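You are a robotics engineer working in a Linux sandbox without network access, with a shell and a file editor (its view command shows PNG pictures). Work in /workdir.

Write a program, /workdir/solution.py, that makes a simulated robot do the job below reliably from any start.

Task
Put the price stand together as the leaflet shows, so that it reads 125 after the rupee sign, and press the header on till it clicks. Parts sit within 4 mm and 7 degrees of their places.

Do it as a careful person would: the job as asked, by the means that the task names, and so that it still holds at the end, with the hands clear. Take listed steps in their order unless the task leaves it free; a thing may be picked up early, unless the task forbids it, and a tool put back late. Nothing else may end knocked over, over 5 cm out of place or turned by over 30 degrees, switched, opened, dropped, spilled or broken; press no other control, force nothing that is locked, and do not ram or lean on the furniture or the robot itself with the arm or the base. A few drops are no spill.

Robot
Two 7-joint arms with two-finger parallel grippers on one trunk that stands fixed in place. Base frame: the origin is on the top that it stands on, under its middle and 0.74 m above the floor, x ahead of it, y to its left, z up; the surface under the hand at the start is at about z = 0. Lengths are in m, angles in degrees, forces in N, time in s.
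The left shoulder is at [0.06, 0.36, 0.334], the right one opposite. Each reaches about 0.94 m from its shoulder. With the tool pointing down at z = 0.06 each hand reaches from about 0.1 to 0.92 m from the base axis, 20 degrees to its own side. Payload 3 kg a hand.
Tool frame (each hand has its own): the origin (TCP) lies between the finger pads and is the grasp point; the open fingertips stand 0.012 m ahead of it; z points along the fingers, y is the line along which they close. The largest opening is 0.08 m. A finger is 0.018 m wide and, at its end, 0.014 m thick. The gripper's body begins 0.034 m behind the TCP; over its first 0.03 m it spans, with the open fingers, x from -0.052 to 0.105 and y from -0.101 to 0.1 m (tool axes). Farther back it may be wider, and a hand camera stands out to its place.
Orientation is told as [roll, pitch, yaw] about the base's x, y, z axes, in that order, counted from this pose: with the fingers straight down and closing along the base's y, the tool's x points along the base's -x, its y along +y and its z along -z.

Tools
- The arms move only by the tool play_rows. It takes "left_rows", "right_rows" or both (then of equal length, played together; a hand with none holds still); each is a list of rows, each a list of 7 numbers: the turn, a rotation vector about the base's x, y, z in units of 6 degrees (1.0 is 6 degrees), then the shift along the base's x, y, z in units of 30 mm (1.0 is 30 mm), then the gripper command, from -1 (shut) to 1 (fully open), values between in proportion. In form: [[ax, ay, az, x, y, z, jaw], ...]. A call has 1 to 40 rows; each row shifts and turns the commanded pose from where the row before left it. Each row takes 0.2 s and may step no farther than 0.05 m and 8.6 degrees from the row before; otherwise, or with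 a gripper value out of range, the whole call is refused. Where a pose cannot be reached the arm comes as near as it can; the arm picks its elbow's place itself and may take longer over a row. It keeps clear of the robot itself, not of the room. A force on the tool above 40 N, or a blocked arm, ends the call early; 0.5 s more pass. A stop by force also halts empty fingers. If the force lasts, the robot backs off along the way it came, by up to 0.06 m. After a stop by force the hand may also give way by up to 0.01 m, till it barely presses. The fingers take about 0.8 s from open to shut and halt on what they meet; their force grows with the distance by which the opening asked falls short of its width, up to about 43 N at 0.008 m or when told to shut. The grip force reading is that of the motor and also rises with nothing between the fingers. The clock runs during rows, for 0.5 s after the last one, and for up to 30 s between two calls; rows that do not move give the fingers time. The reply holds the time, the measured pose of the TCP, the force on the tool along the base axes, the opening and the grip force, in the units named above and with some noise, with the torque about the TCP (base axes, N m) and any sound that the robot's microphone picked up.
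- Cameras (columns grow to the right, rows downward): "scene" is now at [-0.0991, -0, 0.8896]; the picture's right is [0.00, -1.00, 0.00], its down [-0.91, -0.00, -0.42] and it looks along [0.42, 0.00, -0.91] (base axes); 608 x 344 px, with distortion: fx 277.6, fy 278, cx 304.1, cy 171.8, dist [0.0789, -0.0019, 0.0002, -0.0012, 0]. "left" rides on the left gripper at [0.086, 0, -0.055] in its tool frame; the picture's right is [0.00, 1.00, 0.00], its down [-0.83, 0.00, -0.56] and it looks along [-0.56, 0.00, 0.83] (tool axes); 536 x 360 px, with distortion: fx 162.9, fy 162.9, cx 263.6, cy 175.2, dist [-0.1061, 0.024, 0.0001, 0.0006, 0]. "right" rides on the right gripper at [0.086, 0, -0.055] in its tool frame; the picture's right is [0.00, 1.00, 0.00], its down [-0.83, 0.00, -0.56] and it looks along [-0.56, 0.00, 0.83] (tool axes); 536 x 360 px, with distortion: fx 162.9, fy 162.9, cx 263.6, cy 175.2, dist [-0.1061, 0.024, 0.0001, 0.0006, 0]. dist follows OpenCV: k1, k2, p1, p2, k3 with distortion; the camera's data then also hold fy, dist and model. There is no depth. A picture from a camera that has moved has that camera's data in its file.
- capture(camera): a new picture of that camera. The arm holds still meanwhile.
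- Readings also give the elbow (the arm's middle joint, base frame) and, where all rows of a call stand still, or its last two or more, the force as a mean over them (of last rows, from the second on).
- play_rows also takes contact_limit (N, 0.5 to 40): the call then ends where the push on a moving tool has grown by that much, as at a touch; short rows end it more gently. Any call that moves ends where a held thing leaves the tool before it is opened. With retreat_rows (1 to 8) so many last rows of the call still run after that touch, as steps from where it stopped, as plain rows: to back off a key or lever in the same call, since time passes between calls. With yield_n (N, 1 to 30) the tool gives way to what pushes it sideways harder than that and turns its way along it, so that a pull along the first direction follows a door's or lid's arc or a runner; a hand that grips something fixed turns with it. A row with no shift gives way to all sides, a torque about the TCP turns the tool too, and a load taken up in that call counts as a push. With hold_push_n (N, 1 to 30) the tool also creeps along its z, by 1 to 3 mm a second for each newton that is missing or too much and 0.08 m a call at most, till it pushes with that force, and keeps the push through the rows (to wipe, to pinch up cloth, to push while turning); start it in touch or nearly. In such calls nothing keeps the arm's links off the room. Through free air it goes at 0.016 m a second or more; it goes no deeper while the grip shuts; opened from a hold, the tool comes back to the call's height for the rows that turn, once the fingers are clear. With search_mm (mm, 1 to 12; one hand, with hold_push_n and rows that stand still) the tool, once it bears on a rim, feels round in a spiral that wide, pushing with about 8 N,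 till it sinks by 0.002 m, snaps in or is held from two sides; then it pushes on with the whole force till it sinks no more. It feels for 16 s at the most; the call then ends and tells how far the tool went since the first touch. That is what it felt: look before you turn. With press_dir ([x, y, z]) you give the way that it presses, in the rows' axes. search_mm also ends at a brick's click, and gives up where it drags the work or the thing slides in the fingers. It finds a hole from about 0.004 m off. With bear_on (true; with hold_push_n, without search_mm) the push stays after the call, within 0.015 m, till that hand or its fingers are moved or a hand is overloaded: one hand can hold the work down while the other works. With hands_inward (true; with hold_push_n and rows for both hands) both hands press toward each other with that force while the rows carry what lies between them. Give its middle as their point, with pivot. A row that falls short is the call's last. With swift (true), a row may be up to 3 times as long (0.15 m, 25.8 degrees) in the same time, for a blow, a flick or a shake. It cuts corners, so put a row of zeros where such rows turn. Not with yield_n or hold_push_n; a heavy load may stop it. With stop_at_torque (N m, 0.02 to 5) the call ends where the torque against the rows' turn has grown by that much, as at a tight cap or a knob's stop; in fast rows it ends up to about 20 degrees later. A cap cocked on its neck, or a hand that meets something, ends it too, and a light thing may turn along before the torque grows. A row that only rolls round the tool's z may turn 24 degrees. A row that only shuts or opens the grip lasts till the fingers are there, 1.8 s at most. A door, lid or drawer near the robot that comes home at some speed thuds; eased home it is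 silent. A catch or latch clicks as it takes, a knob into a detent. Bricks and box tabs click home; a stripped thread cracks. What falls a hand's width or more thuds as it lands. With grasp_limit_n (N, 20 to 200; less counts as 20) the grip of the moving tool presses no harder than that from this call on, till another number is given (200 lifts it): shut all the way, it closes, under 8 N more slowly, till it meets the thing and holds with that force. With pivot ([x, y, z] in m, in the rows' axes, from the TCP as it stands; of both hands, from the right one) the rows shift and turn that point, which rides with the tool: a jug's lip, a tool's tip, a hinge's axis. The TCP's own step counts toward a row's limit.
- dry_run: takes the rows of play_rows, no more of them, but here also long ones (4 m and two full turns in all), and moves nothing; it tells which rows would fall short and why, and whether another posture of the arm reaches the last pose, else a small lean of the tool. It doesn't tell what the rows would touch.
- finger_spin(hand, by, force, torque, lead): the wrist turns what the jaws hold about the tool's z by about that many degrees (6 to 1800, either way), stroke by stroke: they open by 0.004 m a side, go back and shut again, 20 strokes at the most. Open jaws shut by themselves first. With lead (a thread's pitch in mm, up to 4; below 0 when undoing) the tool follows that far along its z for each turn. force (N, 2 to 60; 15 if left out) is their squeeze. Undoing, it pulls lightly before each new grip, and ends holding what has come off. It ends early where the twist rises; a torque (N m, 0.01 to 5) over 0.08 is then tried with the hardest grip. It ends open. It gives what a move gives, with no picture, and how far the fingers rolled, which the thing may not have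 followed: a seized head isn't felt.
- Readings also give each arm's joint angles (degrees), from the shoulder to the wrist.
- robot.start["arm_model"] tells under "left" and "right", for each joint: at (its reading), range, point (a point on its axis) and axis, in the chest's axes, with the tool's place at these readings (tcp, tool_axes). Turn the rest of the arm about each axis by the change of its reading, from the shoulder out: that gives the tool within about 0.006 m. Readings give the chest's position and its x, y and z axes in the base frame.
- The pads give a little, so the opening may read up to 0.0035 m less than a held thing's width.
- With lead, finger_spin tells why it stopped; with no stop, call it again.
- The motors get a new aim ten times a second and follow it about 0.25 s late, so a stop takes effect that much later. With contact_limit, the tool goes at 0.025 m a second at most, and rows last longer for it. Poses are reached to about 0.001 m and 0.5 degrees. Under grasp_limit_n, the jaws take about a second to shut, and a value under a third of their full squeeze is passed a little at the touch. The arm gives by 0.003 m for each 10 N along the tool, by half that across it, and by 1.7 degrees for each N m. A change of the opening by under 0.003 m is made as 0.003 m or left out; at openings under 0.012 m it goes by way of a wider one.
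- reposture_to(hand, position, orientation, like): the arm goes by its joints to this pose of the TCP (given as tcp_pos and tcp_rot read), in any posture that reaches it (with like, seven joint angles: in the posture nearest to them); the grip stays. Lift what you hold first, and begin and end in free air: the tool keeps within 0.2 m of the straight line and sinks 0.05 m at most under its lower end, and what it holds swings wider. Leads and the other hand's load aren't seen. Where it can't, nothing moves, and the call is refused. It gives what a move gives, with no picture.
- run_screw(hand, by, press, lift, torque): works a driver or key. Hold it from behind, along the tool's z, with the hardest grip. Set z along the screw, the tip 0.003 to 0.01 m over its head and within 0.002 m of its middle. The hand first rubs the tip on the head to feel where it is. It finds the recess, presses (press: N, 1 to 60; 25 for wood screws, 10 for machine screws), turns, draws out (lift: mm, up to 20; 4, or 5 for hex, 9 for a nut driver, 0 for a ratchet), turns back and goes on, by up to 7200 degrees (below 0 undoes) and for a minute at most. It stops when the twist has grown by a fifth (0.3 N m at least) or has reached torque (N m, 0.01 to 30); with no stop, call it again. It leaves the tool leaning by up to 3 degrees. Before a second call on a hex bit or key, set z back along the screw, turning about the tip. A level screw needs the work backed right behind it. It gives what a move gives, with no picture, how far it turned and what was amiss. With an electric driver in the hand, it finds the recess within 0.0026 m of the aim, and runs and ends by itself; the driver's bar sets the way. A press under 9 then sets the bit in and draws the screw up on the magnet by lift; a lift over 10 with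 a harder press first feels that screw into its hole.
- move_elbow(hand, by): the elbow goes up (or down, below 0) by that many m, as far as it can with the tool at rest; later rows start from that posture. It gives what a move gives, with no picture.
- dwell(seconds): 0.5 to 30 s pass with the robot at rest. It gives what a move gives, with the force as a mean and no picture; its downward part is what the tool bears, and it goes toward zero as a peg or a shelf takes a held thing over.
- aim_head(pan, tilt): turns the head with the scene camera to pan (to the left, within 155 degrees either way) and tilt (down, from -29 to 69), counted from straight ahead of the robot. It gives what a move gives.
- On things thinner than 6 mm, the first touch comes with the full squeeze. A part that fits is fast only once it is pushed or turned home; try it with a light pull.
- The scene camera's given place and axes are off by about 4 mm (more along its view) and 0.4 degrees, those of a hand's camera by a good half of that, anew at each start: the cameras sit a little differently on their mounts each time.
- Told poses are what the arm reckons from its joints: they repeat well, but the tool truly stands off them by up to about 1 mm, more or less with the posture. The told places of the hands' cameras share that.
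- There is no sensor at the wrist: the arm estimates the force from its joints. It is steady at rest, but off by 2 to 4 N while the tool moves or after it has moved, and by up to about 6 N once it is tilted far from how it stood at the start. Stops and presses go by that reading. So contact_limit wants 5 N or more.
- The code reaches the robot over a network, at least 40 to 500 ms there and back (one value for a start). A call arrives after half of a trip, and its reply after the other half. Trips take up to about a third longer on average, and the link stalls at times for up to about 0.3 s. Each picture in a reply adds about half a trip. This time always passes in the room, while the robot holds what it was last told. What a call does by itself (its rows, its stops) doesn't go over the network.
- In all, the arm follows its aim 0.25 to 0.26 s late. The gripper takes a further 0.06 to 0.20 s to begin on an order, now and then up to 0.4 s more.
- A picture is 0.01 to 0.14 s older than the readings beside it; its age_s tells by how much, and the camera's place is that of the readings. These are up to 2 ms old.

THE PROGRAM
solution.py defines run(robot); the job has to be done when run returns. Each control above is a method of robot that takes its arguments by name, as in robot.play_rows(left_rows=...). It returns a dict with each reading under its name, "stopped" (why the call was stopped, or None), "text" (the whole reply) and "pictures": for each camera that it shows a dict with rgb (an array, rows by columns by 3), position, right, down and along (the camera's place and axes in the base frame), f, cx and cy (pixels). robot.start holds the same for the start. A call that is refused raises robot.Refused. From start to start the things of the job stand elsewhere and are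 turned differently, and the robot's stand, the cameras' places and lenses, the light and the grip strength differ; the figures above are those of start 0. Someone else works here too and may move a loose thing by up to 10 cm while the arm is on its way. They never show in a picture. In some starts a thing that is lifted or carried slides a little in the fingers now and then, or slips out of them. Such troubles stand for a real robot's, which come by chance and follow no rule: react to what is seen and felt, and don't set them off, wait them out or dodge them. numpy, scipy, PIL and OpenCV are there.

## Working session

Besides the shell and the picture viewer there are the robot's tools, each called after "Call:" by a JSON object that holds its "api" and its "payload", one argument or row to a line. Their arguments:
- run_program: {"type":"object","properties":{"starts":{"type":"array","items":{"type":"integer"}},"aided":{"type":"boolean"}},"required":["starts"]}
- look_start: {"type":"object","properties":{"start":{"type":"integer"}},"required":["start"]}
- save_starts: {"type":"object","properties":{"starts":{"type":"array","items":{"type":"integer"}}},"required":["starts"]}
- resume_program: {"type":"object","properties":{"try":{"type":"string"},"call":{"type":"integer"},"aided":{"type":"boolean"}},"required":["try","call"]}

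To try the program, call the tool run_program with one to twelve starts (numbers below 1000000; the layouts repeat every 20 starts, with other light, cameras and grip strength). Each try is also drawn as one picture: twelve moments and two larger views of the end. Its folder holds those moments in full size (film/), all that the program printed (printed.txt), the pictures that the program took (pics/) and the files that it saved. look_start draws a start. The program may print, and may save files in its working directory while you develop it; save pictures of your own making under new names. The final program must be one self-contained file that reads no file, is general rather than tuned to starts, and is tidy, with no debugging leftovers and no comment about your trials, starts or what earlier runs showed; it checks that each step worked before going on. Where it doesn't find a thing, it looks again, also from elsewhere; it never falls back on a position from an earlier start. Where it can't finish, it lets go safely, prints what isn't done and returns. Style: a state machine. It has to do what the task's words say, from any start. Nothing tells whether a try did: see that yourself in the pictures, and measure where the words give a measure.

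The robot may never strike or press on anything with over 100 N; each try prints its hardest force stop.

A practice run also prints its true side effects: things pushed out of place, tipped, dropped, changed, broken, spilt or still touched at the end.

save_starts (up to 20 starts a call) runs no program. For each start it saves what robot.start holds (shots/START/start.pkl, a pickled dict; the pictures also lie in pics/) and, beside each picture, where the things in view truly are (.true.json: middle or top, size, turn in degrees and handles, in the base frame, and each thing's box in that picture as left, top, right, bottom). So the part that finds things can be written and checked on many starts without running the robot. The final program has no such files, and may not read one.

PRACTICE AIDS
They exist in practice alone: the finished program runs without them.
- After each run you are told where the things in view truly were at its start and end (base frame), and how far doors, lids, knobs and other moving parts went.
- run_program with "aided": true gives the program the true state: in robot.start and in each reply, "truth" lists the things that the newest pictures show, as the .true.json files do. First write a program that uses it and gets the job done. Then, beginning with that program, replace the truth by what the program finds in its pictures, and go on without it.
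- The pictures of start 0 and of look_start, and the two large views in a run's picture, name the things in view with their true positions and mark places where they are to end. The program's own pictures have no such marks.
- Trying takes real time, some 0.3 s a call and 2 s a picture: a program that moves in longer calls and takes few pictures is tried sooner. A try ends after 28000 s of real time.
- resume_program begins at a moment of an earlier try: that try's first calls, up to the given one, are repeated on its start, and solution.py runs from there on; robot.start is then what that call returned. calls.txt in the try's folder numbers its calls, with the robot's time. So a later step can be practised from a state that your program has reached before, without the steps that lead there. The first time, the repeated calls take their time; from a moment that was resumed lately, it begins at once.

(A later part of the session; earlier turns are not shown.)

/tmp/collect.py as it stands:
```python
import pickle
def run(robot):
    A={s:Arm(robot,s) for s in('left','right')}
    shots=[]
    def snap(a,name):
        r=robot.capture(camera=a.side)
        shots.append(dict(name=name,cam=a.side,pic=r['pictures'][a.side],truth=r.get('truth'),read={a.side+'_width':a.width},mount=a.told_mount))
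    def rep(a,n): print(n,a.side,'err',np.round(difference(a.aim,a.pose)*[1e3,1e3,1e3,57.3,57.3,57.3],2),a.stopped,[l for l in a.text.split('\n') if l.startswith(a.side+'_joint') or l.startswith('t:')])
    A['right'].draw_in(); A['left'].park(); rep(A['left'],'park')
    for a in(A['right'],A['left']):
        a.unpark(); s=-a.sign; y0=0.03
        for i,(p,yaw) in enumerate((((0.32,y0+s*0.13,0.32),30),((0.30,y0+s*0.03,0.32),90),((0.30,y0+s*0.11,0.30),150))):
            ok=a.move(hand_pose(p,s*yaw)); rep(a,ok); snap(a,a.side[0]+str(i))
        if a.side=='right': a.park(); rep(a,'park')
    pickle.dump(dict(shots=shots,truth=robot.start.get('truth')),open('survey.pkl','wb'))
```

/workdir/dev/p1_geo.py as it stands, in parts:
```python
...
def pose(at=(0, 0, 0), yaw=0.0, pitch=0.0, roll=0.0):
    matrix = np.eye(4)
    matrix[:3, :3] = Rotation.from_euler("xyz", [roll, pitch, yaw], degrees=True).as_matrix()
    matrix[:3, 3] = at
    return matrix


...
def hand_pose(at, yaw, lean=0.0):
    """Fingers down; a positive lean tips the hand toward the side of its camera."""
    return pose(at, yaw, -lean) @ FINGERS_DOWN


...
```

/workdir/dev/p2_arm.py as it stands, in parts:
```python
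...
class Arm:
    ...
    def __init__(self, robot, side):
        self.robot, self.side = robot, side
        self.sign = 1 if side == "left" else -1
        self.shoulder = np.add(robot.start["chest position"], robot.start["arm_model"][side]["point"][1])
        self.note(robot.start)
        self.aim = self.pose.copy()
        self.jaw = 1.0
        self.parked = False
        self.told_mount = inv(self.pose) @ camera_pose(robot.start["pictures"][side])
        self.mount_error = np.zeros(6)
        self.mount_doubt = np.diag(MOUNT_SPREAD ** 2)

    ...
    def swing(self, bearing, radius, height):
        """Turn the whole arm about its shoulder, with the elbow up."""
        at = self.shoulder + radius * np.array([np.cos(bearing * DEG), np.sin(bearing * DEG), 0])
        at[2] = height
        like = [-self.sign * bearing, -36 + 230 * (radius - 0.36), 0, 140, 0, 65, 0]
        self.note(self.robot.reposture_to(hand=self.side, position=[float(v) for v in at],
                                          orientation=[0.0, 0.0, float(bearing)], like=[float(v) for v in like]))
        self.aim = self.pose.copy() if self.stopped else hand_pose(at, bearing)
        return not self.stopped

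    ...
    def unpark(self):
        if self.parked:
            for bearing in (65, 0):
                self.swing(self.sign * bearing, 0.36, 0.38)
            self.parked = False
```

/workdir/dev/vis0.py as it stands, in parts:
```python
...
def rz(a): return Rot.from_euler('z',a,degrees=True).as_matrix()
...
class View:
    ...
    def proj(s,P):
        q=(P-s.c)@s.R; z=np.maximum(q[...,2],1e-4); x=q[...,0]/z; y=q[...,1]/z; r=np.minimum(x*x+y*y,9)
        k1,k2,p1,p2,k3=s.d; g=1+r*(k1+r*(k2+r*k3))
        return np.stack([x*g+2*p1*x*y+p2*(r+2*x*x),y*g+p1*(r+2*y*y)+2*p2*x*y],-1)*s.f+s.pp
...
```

```bash
cd /workdir; python - <<'E'
import re
s=open('dev/p2_arm.py').read()
s=s.replace("self.aim = self.pose.copy() if self.stopped else hand_pose(at, bearing)","self.aim = self.pose.copy()")
s=s.replace('''        if self.parked:
            for bearing in (65, 0):
                self.swing(self.sign * bearing, 0.36, 0.38)
            self.parked = False
''','''        """Bring the hand over the work."""
        for bearing in (65, 0) if self.parked else ():
            self.swing(self.sign * bearing, 0.36, 0.38)
        self.swing(-self.sign * 55, 0.42, 0.36)
        self.parked = False
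''')
open('dev/p2_arm.py','w').write(s)
s=open('/tmp/collect.py').read()
s=s.replace("def rep(a,n): print(","def rep(a,n):\n        if n is False or a.stopped: print(")
open('/tmp/collect.py','w').write(s)
E
cat dev/p1_geo.py dev/p2_arm.py /tmp/collect.py > solution.py
python - <<'E'
import pickle,cv2,numpy as np
ims=[]
for r in('008_start18','008_start22'):
    for s in pickle.load(open(f'/workdir/runs/{r}/survey.pkl','rb'))['shots']: ims.append(s['pic']['rgb'][:300][::-1,::-1])
cv2.imwrite('/tmp/a.png',np.vstack([np.hstack(ims[i:i+3]) for i in range(0,12,3)])[...,::-1])
E
```

```text
(no output)
```

View /tmp/a.png

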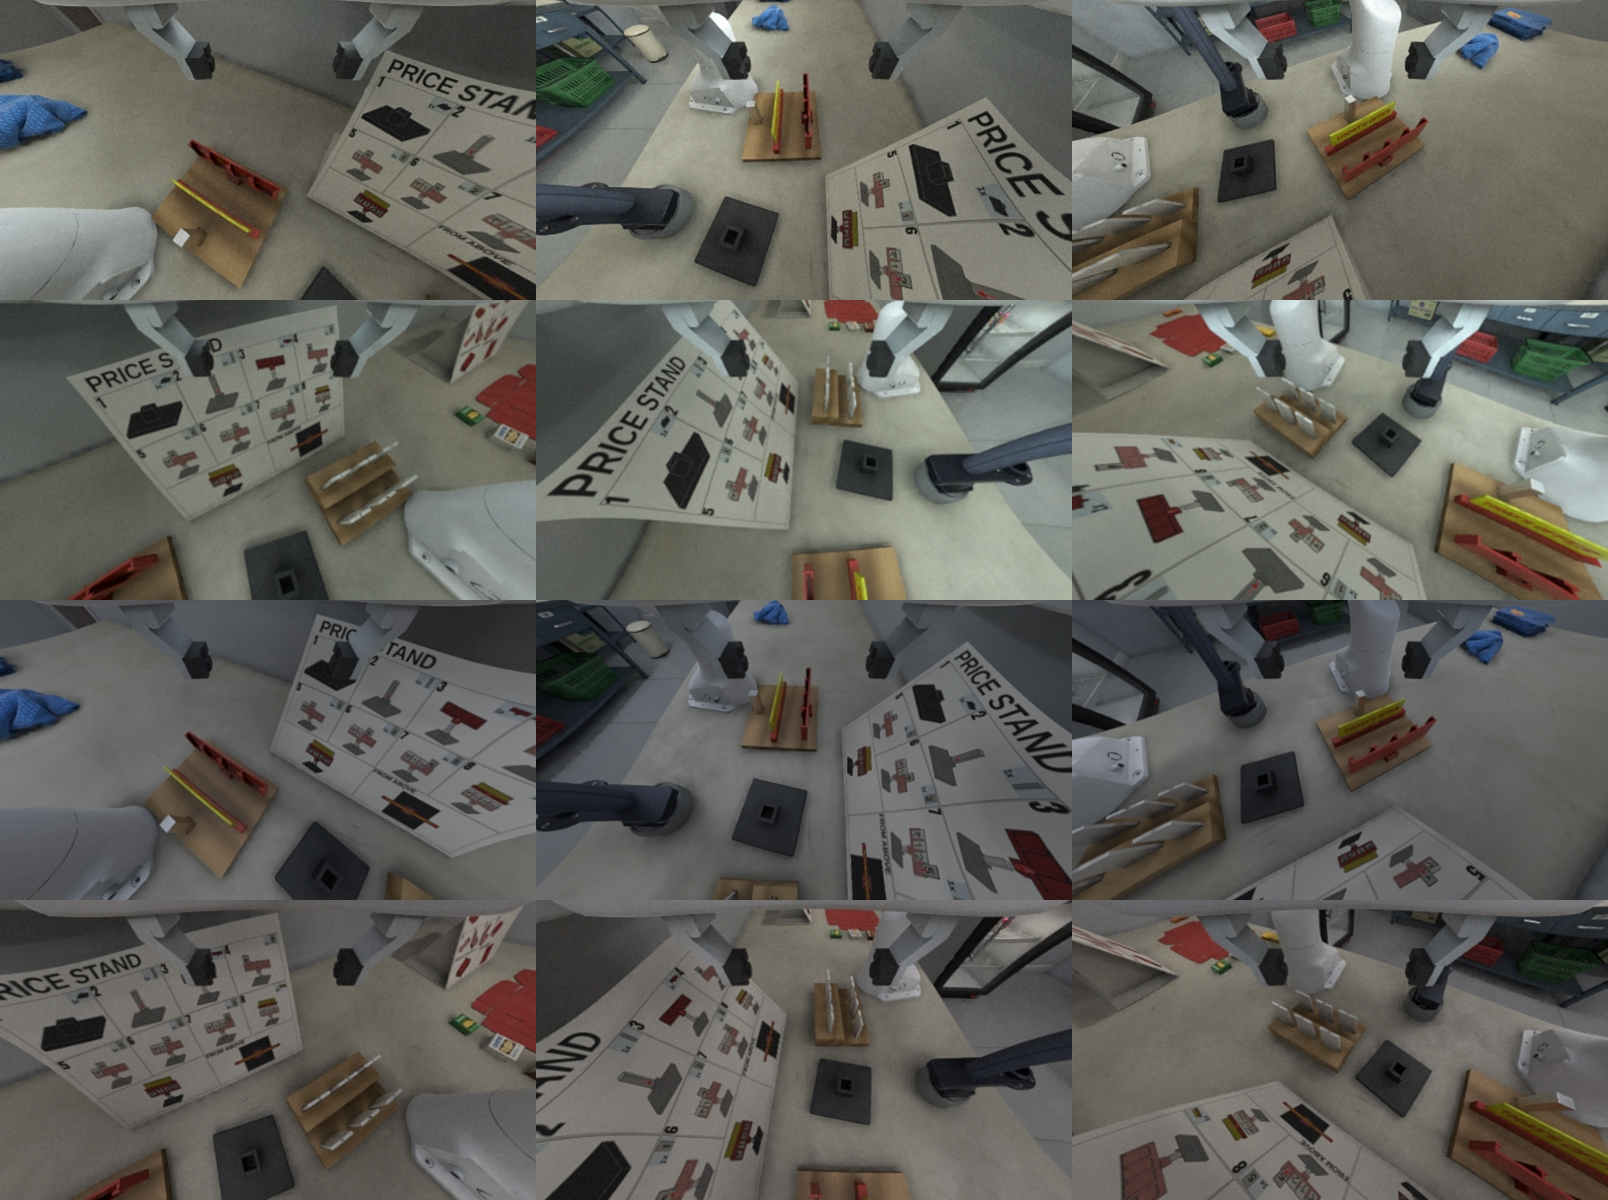

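Call:
{"api": "run_program", "payload": {
  "starts": [20,27,29,30,31,35],
  "aided": true
}}

```text
start 20: the program ran to its end; ended at 47 s after 25 calls; force stops 0; side effects: none; picture: runs/009_start20/film.png
truly, at the start (base frame, m): price stand foot middle [0.293, 0.029, 0.023], turned -23.0 degrees; square stem middle [0.213, 0.269, 0.049], turned -83.0 degrees; price frame middle [0.345, 0.285, 0.057], turned -83.0 degrees; rupee sign tile middle [0.235, -0.211, 0.043], turned -102.0 degrees; figure one tile middle [0.289, -0.289, 0.065], turned -102.0 degrees; figure two tile middle [0.317, -0.164, 0.065], turned -102.0 degrees; figure five tile middle [0.249, -0.149, 0.043], turned -102.0 degrees; offer header middle [0.271, 0.276, 0.053], turned -83.0 degrees; price stand leaflet middle [0.502, 0.03, 0.133], turned -90.0 degrees; parts holder middle [0.281, 0.277, 0.017], turned -83.0 degrees; figure three tile middle [0.303, -0.226, 0.065], turned -102.0 degrees; tile holder middle [0.269, -0.219, 0.02], turned -102.0 degrees
truly, at the end (base frame, m): price stand foot middle [0.293, 0.029, 0.023], turned -23.0 degrees; square stem middle [0.213, 0.269, 0.049], turned -83.0 degrees; price frame middle [0.345, 0.285, 0.057], turned -83.0 degrees; rupee sign tile middle [0.235, -0.211, 0.043], turned -102.0 degrees; figure one tile middle [0.289, -0.289, 0.065], turned -102.0 degrees; figure two tile middle [0.317, -0.164, 0.065], turned -102.0 degrees; figure five tile middle [0.249, -0.149, 0.043], turned -102.0 degrees; offer header middle [0.271, 0.276, 0.053], turned -83.0 degrees; figure three tile middle [0.303, -0.226, 0.065], turned -102.0 degrees; price stand leaflet middle [0.502, 0.03, 0.133], turned -90.0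 degrees; tile holder middle [0.269, -0.219, 0.02], turned -102.0 degrees; figure seven tile middle [0.221, -0.274, 0.043], turned -102.0 degrees; rakhi packet middle [-0.035, -0.675, 0.009], turned -87.0 degrees

start 27: the program ran to its end; ended at 51 s after 25 calls; force stops 0; side effects: none; picture: runs/009_start27/film.png
truly, at the start (base frame, m): price stand foot middle [0.314, 0.045, 0.023], turned -75.0 degrees; square stem middle [0.262, 0.305, 0.049], turned -90.0 degrees; price frame middle [0.395, 0.305, 0.057], turned -90.0 degrees; rupee sign tile middle [0.293, -0.161, 0.043], turned -89.0 degrees; figure one tile middle [0.364, -0.224, 0.065], turned -89.0 degrees; figure two tile middle [0.361, -0.096, 0.065], turned -89.0 degrees; figure five tile middle [0.291, -0.097, 0.043], turned -89.0 degrees; offer header middle [0.32, 0.305, 0.053], turned -90.0 degrees; figure three tile middle [0.363, -0.16, 0.065], turned -89.0 degrees; price stand leaflet middle [0.588, 0.018, 0.133], turned -83.0 degrees; tile holder middle [0.328, -0.16, 0.02], turned -89.0 degrees; figure seven tile middle [0.294, -0.225, 0.043], turned -89.0 degrees; parts holder middle [0.33, 0.305, 0.017], turned -90.0 degrees
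truly, at the end (base frame, m): price stand foot middle [0.314, 0.045, 0.023], turned -75.0 degrees; square stem middle [0.262, 0.305, 0.049], turned -90.0 degrees; price frame middle [0.395, 0.305, 0.057], turned -90.0 degrees; rupee sign tile middle [0.293, -0.161, 0.043], turned -89.0 degrees; figure one tile middle [0.364, -0.224, 0.065], turned -89.0 degrees; figure two tile middle [0.361, -0.096, 0.065], turned -89.0 degrees; figure five tile middle [0.291, -0.097, 0.043], turned -89.0 degrees; offer header middle [0.32, 0.305, 0.053], turned -90.0 degrees; figure three tile middle [0.363, -0.16, 0.065], turned -89.0 degrees; figure seven tile middle [0.294, -0.225, 0.043], turned -89.0 degrees; tile holder middle [0.328, -0.16, 0.02], turned -89.0 degrees; price stand leaflet middle [0.588, 0.018, 0.133], turned -83.0 degrees; rakhi packet middle [0.015, -0.625, 0.009], turned -87.0 degrees

start 29: the program ran to its end; ended at 43 s after 25 calls; force stops 0; side effects: none; picture: runs/009_start29/film.png
truly, at the start (base frame, m): price stand foot middle [0.263, 0.1, 0.023], turned 21.0 degrees; square stem middle [0.258, 0.354, 0.049], turned -94.0 degrees; price frame middle [0.39, 0.345, 0.057], turned -94.0 degrees; rupee sign tile middle [0.295, -0.108, 0.043], turned -86.0 degrees; figure one tile middle [0.369, -0.167, 0.065], turned -86.0 degrees; figure two tile middle [0.361, -0.039, 0.065], turned -86.0 degrees; figure five tile middle [0.291, -0.044, 0.043], turned -86.0 degrees; offer header middle [0.316, 0.35, 0.053], turned -94.0 degrees; figure three tile middle [0.365, -0.103, 0.065], turned -86.0 degrees; price stand leaflet middle [0.583, 0.22, 0.133], turned -84.0 degrees; tile holder middle [0.33, -0.105, 0.02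], turned -86.0 degrees; figure seven tile middle [0.3, -0.172, 0.043], turned -86.0 degrees; parts holder middle [0.326, 0.349, 0.017], turned -94.0 degrees
truly, at the end (base frame, m): price stand foot middle [0.263, 0.1, 0.023], turned 21.0 degrees; square stem middle [0.258, 0.354, 0.049], turned -94.0 degrees; price frame middle [0.39, 0.345, 0.057], turned -94.0 degrees; rupee sign tile middle [0.295, -0.108, 0.043], turned -86.0 degrees; figure one tile middle [0.369, -0.167, 0.065], turned -86.0 degrees; figure two tile middle [0.361, -0.039, 0.065], turned -86.0 degrees; figure five tile middle [0.291, -0.044, 0.043], turned -86.0 degrees; offer header middle [0.316, 0.35, 0.053], turned -94.0 degrees; figure three tile middle [0.365, -0.103, 0.065], turned -86.0 degrees; figure seven tile middle [0.3, -0.172, 0.043], turned -86.0 degrees; tile holder middle [0.33, -0.105, 0.02], turned -86.0 degrees; rakhi packet middle [0.015, -0.575, 0.009], turned -87.0 degrees

start 30: the program ran to its end; ended at 46 s after 25 calls; force stops 0; side effects: none; picture: runs/009_start30/film.png
truly, at the start (base frame, m): price stand foot middle [0.361, 0.108, 0.023], turned -120.0 degrees; square stem middle [0.266, 0.417, 0.049], turned -102.0 degrees; price frame middle [0.396, 0.389, 0.057], turned -102.0 degrees; rupee sign tile middle [0.29, -0.106, 0.043], turned -92.0 degrees; figure one tile middle [0.358, -0.172, 0.065], turned -92.0 degrees; figure two tile middle [0.361, -0.044, 0.065], turned -92.0 degrees; figure five tile middle [0.291, -0.042, 0.043], turned -92.0 degrees; offer header middle [0.323, 0.405, 0.053], turned -102.0 degrees; price stand leaflet middle [0.58, 0.199, 0.133], turned -86.0 degrees; figure three tile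 middle [0.36, -0.108, 0.065], turned -92.0 degrees; parts holder middle [0.333, 0.403, 0.017], turned -102.0 degrees; tile holder middle [0.325, -0.107, 0.02], turned -92.0 degrees; figure seven tile middle [0.288, -0.17, 0.043], turned -92.0 degrees
truly, at the end (base frame, m): price stand foot middle [0.361, 0.108, 0.023], turned -120.0 degrees; square stem middle [0.266, 0.417, 0.049], turned -102.0 degrees; rupee sign tile middle [0.29, -0.106, 0.043], turned -92.0 degrees; figure one tile middle [0.358, -0.172, 0.065], turned -92.0 degrees; figure two tile middle [0.361, -0.044, 0.065], turned -92.0 degrees; figure five tile middle [0.291, -0.042, 0.043], turned -92.0 degrees; offer header middle [0.323, 0.405, 0.053], turned -102.0 degrees; figure three tile middle [0.36, -0.108, 0.065], turned -92.0 degrees; figure seven tile middle [0.288, -0.17, 0.043], turned -92.0 degrees; tile holder middle [0.325, -0.107, 0.02], turned -92.0 degrees; rakhi packet middle [0.015, -0.575, 0.009], turned -87.0 degrees; price stand leaflet middle [0.58, 0.199, 0.133], turned -86.0 degrees

start 31: the program ran to its end; ended at 49 s after 25 calls; force stops 0; side effects: none; picture: runs/009_start31/film.png
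truly, at the start (base frame, m): price stand foot middle [0.246, 0.025, 0.023], turned -51.0 degrees; square stem middle [0.21, 0.252, 0.049], turned -75.0 degrees; price frame middle [0.338, 0.286, 0.057], turned -75.0 degrees; rupee sign tile middle [0.218, -0.207, 0.043], turned -101.0 degrees; figure one tile middle [0.274, -0.284, 0.065], turned -101.0 degrees; figure two tile middle [0.299, -0.158, 0.065], turned -101.0 degrees; figure five tile middle [0.231, -0.145, 0.043], turned -101.0 degrees; offer header middle [0.266, 0.267, 0.053], turned -75.0 degrees; price stand leaflet middle [0.536, 0.003, 0.133], turned -93.0 degrees; parts holder middle [0.275, 0.269, 0.017], turned -75.0 degrees; figure three tile middle [0.287, -0.221, 0.065], turned -101.0 degrees; tile holder middle [0.252, -0.214, 0.02], turned -101.0 degrees
truly, at the end (base frame, m): price stand foot middle [0.246, 0.025, 0.023], turned -51.0 degrees; square stem middle [0.21, 0.252, 0.049], turned -75.0 degrees; price frame middle [0.338, 0.286, 0.057], turned -75.0 degrees; rupee sign tile middle [0.218, -0.207, 0.043], turned -101.0 degrees; figure one tile middle [0.274, -0.284, 0.065], turned -101.0 degrees; figure two tile middle [0.299, -0.158, 0.065], turned -101.0 degrees; figure five tile middle [0.231, -0.145, 0.043], turned -101.0 degrees; offer header middle [0.266, 0.267, 0.053], turned -75.0 degrees; figure three tile middle [0.287, -0.221, 0.065], turned -101.0 degrees; tile holder middle [0.252, -0.214, 0.02], turned -101.0 degrees; price stand leaflet middle [0.536, 0.003, 0.133], turned -93.0 degrees; figure seven tile middle [0.205, -0.27, 0.043], turned -101.0 degrees; rakhi packet middle [-0.035, -0.675, 0.009], turned -87.0 degrees

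start 35: the program ran to its end; ended at 43 s after 25 calls; force stops 0; side effects: none; picture: runs/009_start35/film.png
truly, at the start (base frame, m): price stand foot middle [0.198, 0.027, 0.023], turned -49.0 degrees; price frame middle [0.291, 0.266, 0.057], turned -96.0 degrees; rupee sign tile middle [0.182, -0.207, 0.043], turned -88.0 degrees; figure two tile middle [0.25, -0.141, 0.065], turned -88.0 degrees; figure five tile middle [0.18, -0.143, 0.043], turned -88.0 degrees; offer header middle [0.216, 0.274, 0.053], turned -96.0 degrees; price stand leaflet middle [0.485, 0.057, 0.133], turned -97.0 degrees; parts holder middle [0.226, 0.273, 0.017], turned -96.0 degrees; tile holder middle [0.217, -0.206, 0.02], turned -88.0 degrees
truly, at the end (base frame, m): price stand foot middle [0.198, 0.027, 0.023], turned -49.0 degrees; square stem middle [0.159, 0.28, 0.049], turned -96.0 degrees; price frame middle [0.291, 0.266, 0.057], turned -96.0 degrees; rupee sign tile middle [0.182, -0.207, 0.043], turned -88.0 degrees; figure one tile middle [0.253, -0.269, 0.065], turned -88.0 degrees; figure two tile middle [0.25, -0.141, 0.065], turned -88.0 degrees; figure five tile middle [0.18, -0.143, 0.043], turned -88.0 degrees; offer header middle [0.216, 0.274, 0.053], turned -96.0 degrees; figure three tile middle [0.252, -0.205, 0.065], turned -88.0 degrees; price stand leaflet middle [0.485, 0.057, 0.133], turned -97.0 degrees; tile holder middle [0.217, -0.206, 0.02], turned -88.0 degrees; figure seven tile middle [0.183, -0.271, 0.043], turned -88.0 degrees; rakhi packet middle [-0.085, -0.675, 0.009], turned -87.0 degrees
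```

```bash
cd /workdir; cat runs/009*/printed.txt | head; python - <<'E'
import pickle,cv2,numpy as np,glob,sys
sys.path.insert(0,'dev')
from vis0 import *
ims=[]
for f in sorted(glob.glob('runs/00[89]*/survey.pkl')):
    D=pickle.load(open(f,'rb'))
    T={}
    for s in D['shots']:
        t=s['truth']; t=t['things'] if isinstance(t,dict) else t
        T.update({x['name']:x for x in t})
    for s in D['shots']:
        if s['name'] not in('r1','l1'): continue
        s['read'].update({s['cam']+'_tcp_pos':[0,0,0],s['cam']+'_tcp_rot':[0,0,0]}); v=View(s)
        im=cv2.GaussianBlur(s['pic']['rgb'].astype(np.float32),(0,0),0.8)+3
        g=np.stack(np.meshgrid(np.arange(.1,.42,.01),np.arange(-.35,.45,.01),[0]),-1).reshape(-1,3); uv=v.proj(g); ok=(uv[:,0]>0)&(uv[:,0]<535)&(uv[:,1]>0)&(uv[:,1]<220)
        c=im[uv[ok,1].astype(int),uv[ok,0].astype(int)]; L=c.sum(1); ref=np.median(c[L>np.median(L)],0)
        def at(n,o,z):
            t=T[n]; P=np.array(t['centre'])+rz(t['yaw']+90)@[o[0],o[1],0]; P[2]=z; u=v.proj(P); c=im[int(round(u[1])),int(round(u[0]))]/ref
            return '%5.2f %5.2f %5.2f'%(np.log(c.mean()),np.log(c[0]/c[1]),np.log(c[2]/c[1]))
        if s['name']=='r1': print(f[5:16],'R',ref.round(),'|foot',at('price stand foot',(.04,.04),.012),'|wood',at('parts holder',(-.05,-.07),.018),'|red',at('price frame',(0,-.099),.06),'|yel',at('offer header',(0,-.03),.087))
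        else: print(f[5:16],'L',ref.round(),'|foot',at('price stand foot',(.04,.04),.012),'|wood',at('tile holder',(.015,.07),.039),'|wood',at('tile holder',(-.015,.07),.017))
        ims.append(s['pic']['rgb'][:300][::-1,::-1][20:280,70:470])
cv2.imwrite('/tmp/a.png',np.vstack([np.hstack(ims[i:i+4]) for i in range(0,16,4)])[...,::-1])
E
```

```text
008_start18 R [137. 132. 114.] |foot -1.00 -0.05  0.16 |wood -0.21  0.18 -0.19 |red -1.00  0.67 -0.18 |yel -0.51  0.09 -0.63
008_start18 L [140. 142. 127.] |foot -1.03 -0.05  0.12 |wood -0.36  0.17 -0.25 |wood -0.78  0.18 -0.25
008_start22 R [102. 102. 100.] |foot -0.93 -0.06  0.12 |wood -0.22  0.17 -0.20 |red -1.12  0.89 -0.13 |yel -0.13  0.01 -0.82
008_start22 L [112. 107. 100.] |foot -1.05 -0.08  0.08 |wood -0.46  0.17 -0.29 |wood -0.96  0.20 -0.33
009_start20 R [146. 137. 124.] |foot -0.79 -0.04  0.11 |wood -0.35  0.17 -0.22 |red -1.08  0.87 -0.15 |yel -0.14  0.10 -0.55
009_start20 L [126. 128. 124.] |foot -0.79 -0.03  0.12 |wood -0.61  0.20 -0.27 |wood -0.89  0.18 -0.24
009_start27 R [163. 167. 157.] |foot -0.81 -0.04  0.11 |wood -0.37  0.17 -0.20 |red -1.13  0.90 -0.14 |yel -0.16  0.09 -0.68
009_start27 L [129. 128. 118.] |foot -0.81 -0.05  0.09 |wood -0.44  0.18 -0.28 |wood -0.78  0.20 -0.24
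009_start29 R [102. 105. 104.] |foot -0.79 -0.03  0.08 |wood -0.28  0.18 -0.21 |red -1.16  1.01 -0.18 |yel -0.57  0.23 -0.56
009_start29 L [96. 96. 95.] |foot -0.76 -0.05  0.11 |wood -0.33  0.18 -0.26 |wood -0.63  0.18 -0.21
009_start30 R [160. 159. 146.] |foot -0.78 -0.04  0.10 |wood -0.46  0.19 -0.23 |red -1.04  0.77 -0.18 |yel -0.17  0.09 -0.74
009_start30 L [114. 112. 104.] |foot -0.76 -0.04  0.11 |wood -0.31  0.18 -0.24 |wood -0.63  0.17 -0.23
009_start31 R [133. 134. 125.] |foot -0.75 -0.02  0.09 |wood -0.29  0.17 -0.22 |red -1.05  0.90 -0.16 |yel -0.69  0.20 -1.17
009_start31 L [139. 141. 131.] |foot -0.72 -0.07  0.07 |wood -0.58  0.18 -0.28 |wood -0.90  0.19 -0.21
009_start35 R [145. 140. 135.] |foot -0.69 -0.06  0.09 |wood -0.25  0.17 -0.22 |red -1.07  0.78 -0.13 |yel -0.07  0.01 -0.69
009_start35 L [130. 130. 126.] |foot -0.72 -0.05  0.07 |wood -0.39  0.18 -0.27 |wood -0.81  0.18 -0.26
```

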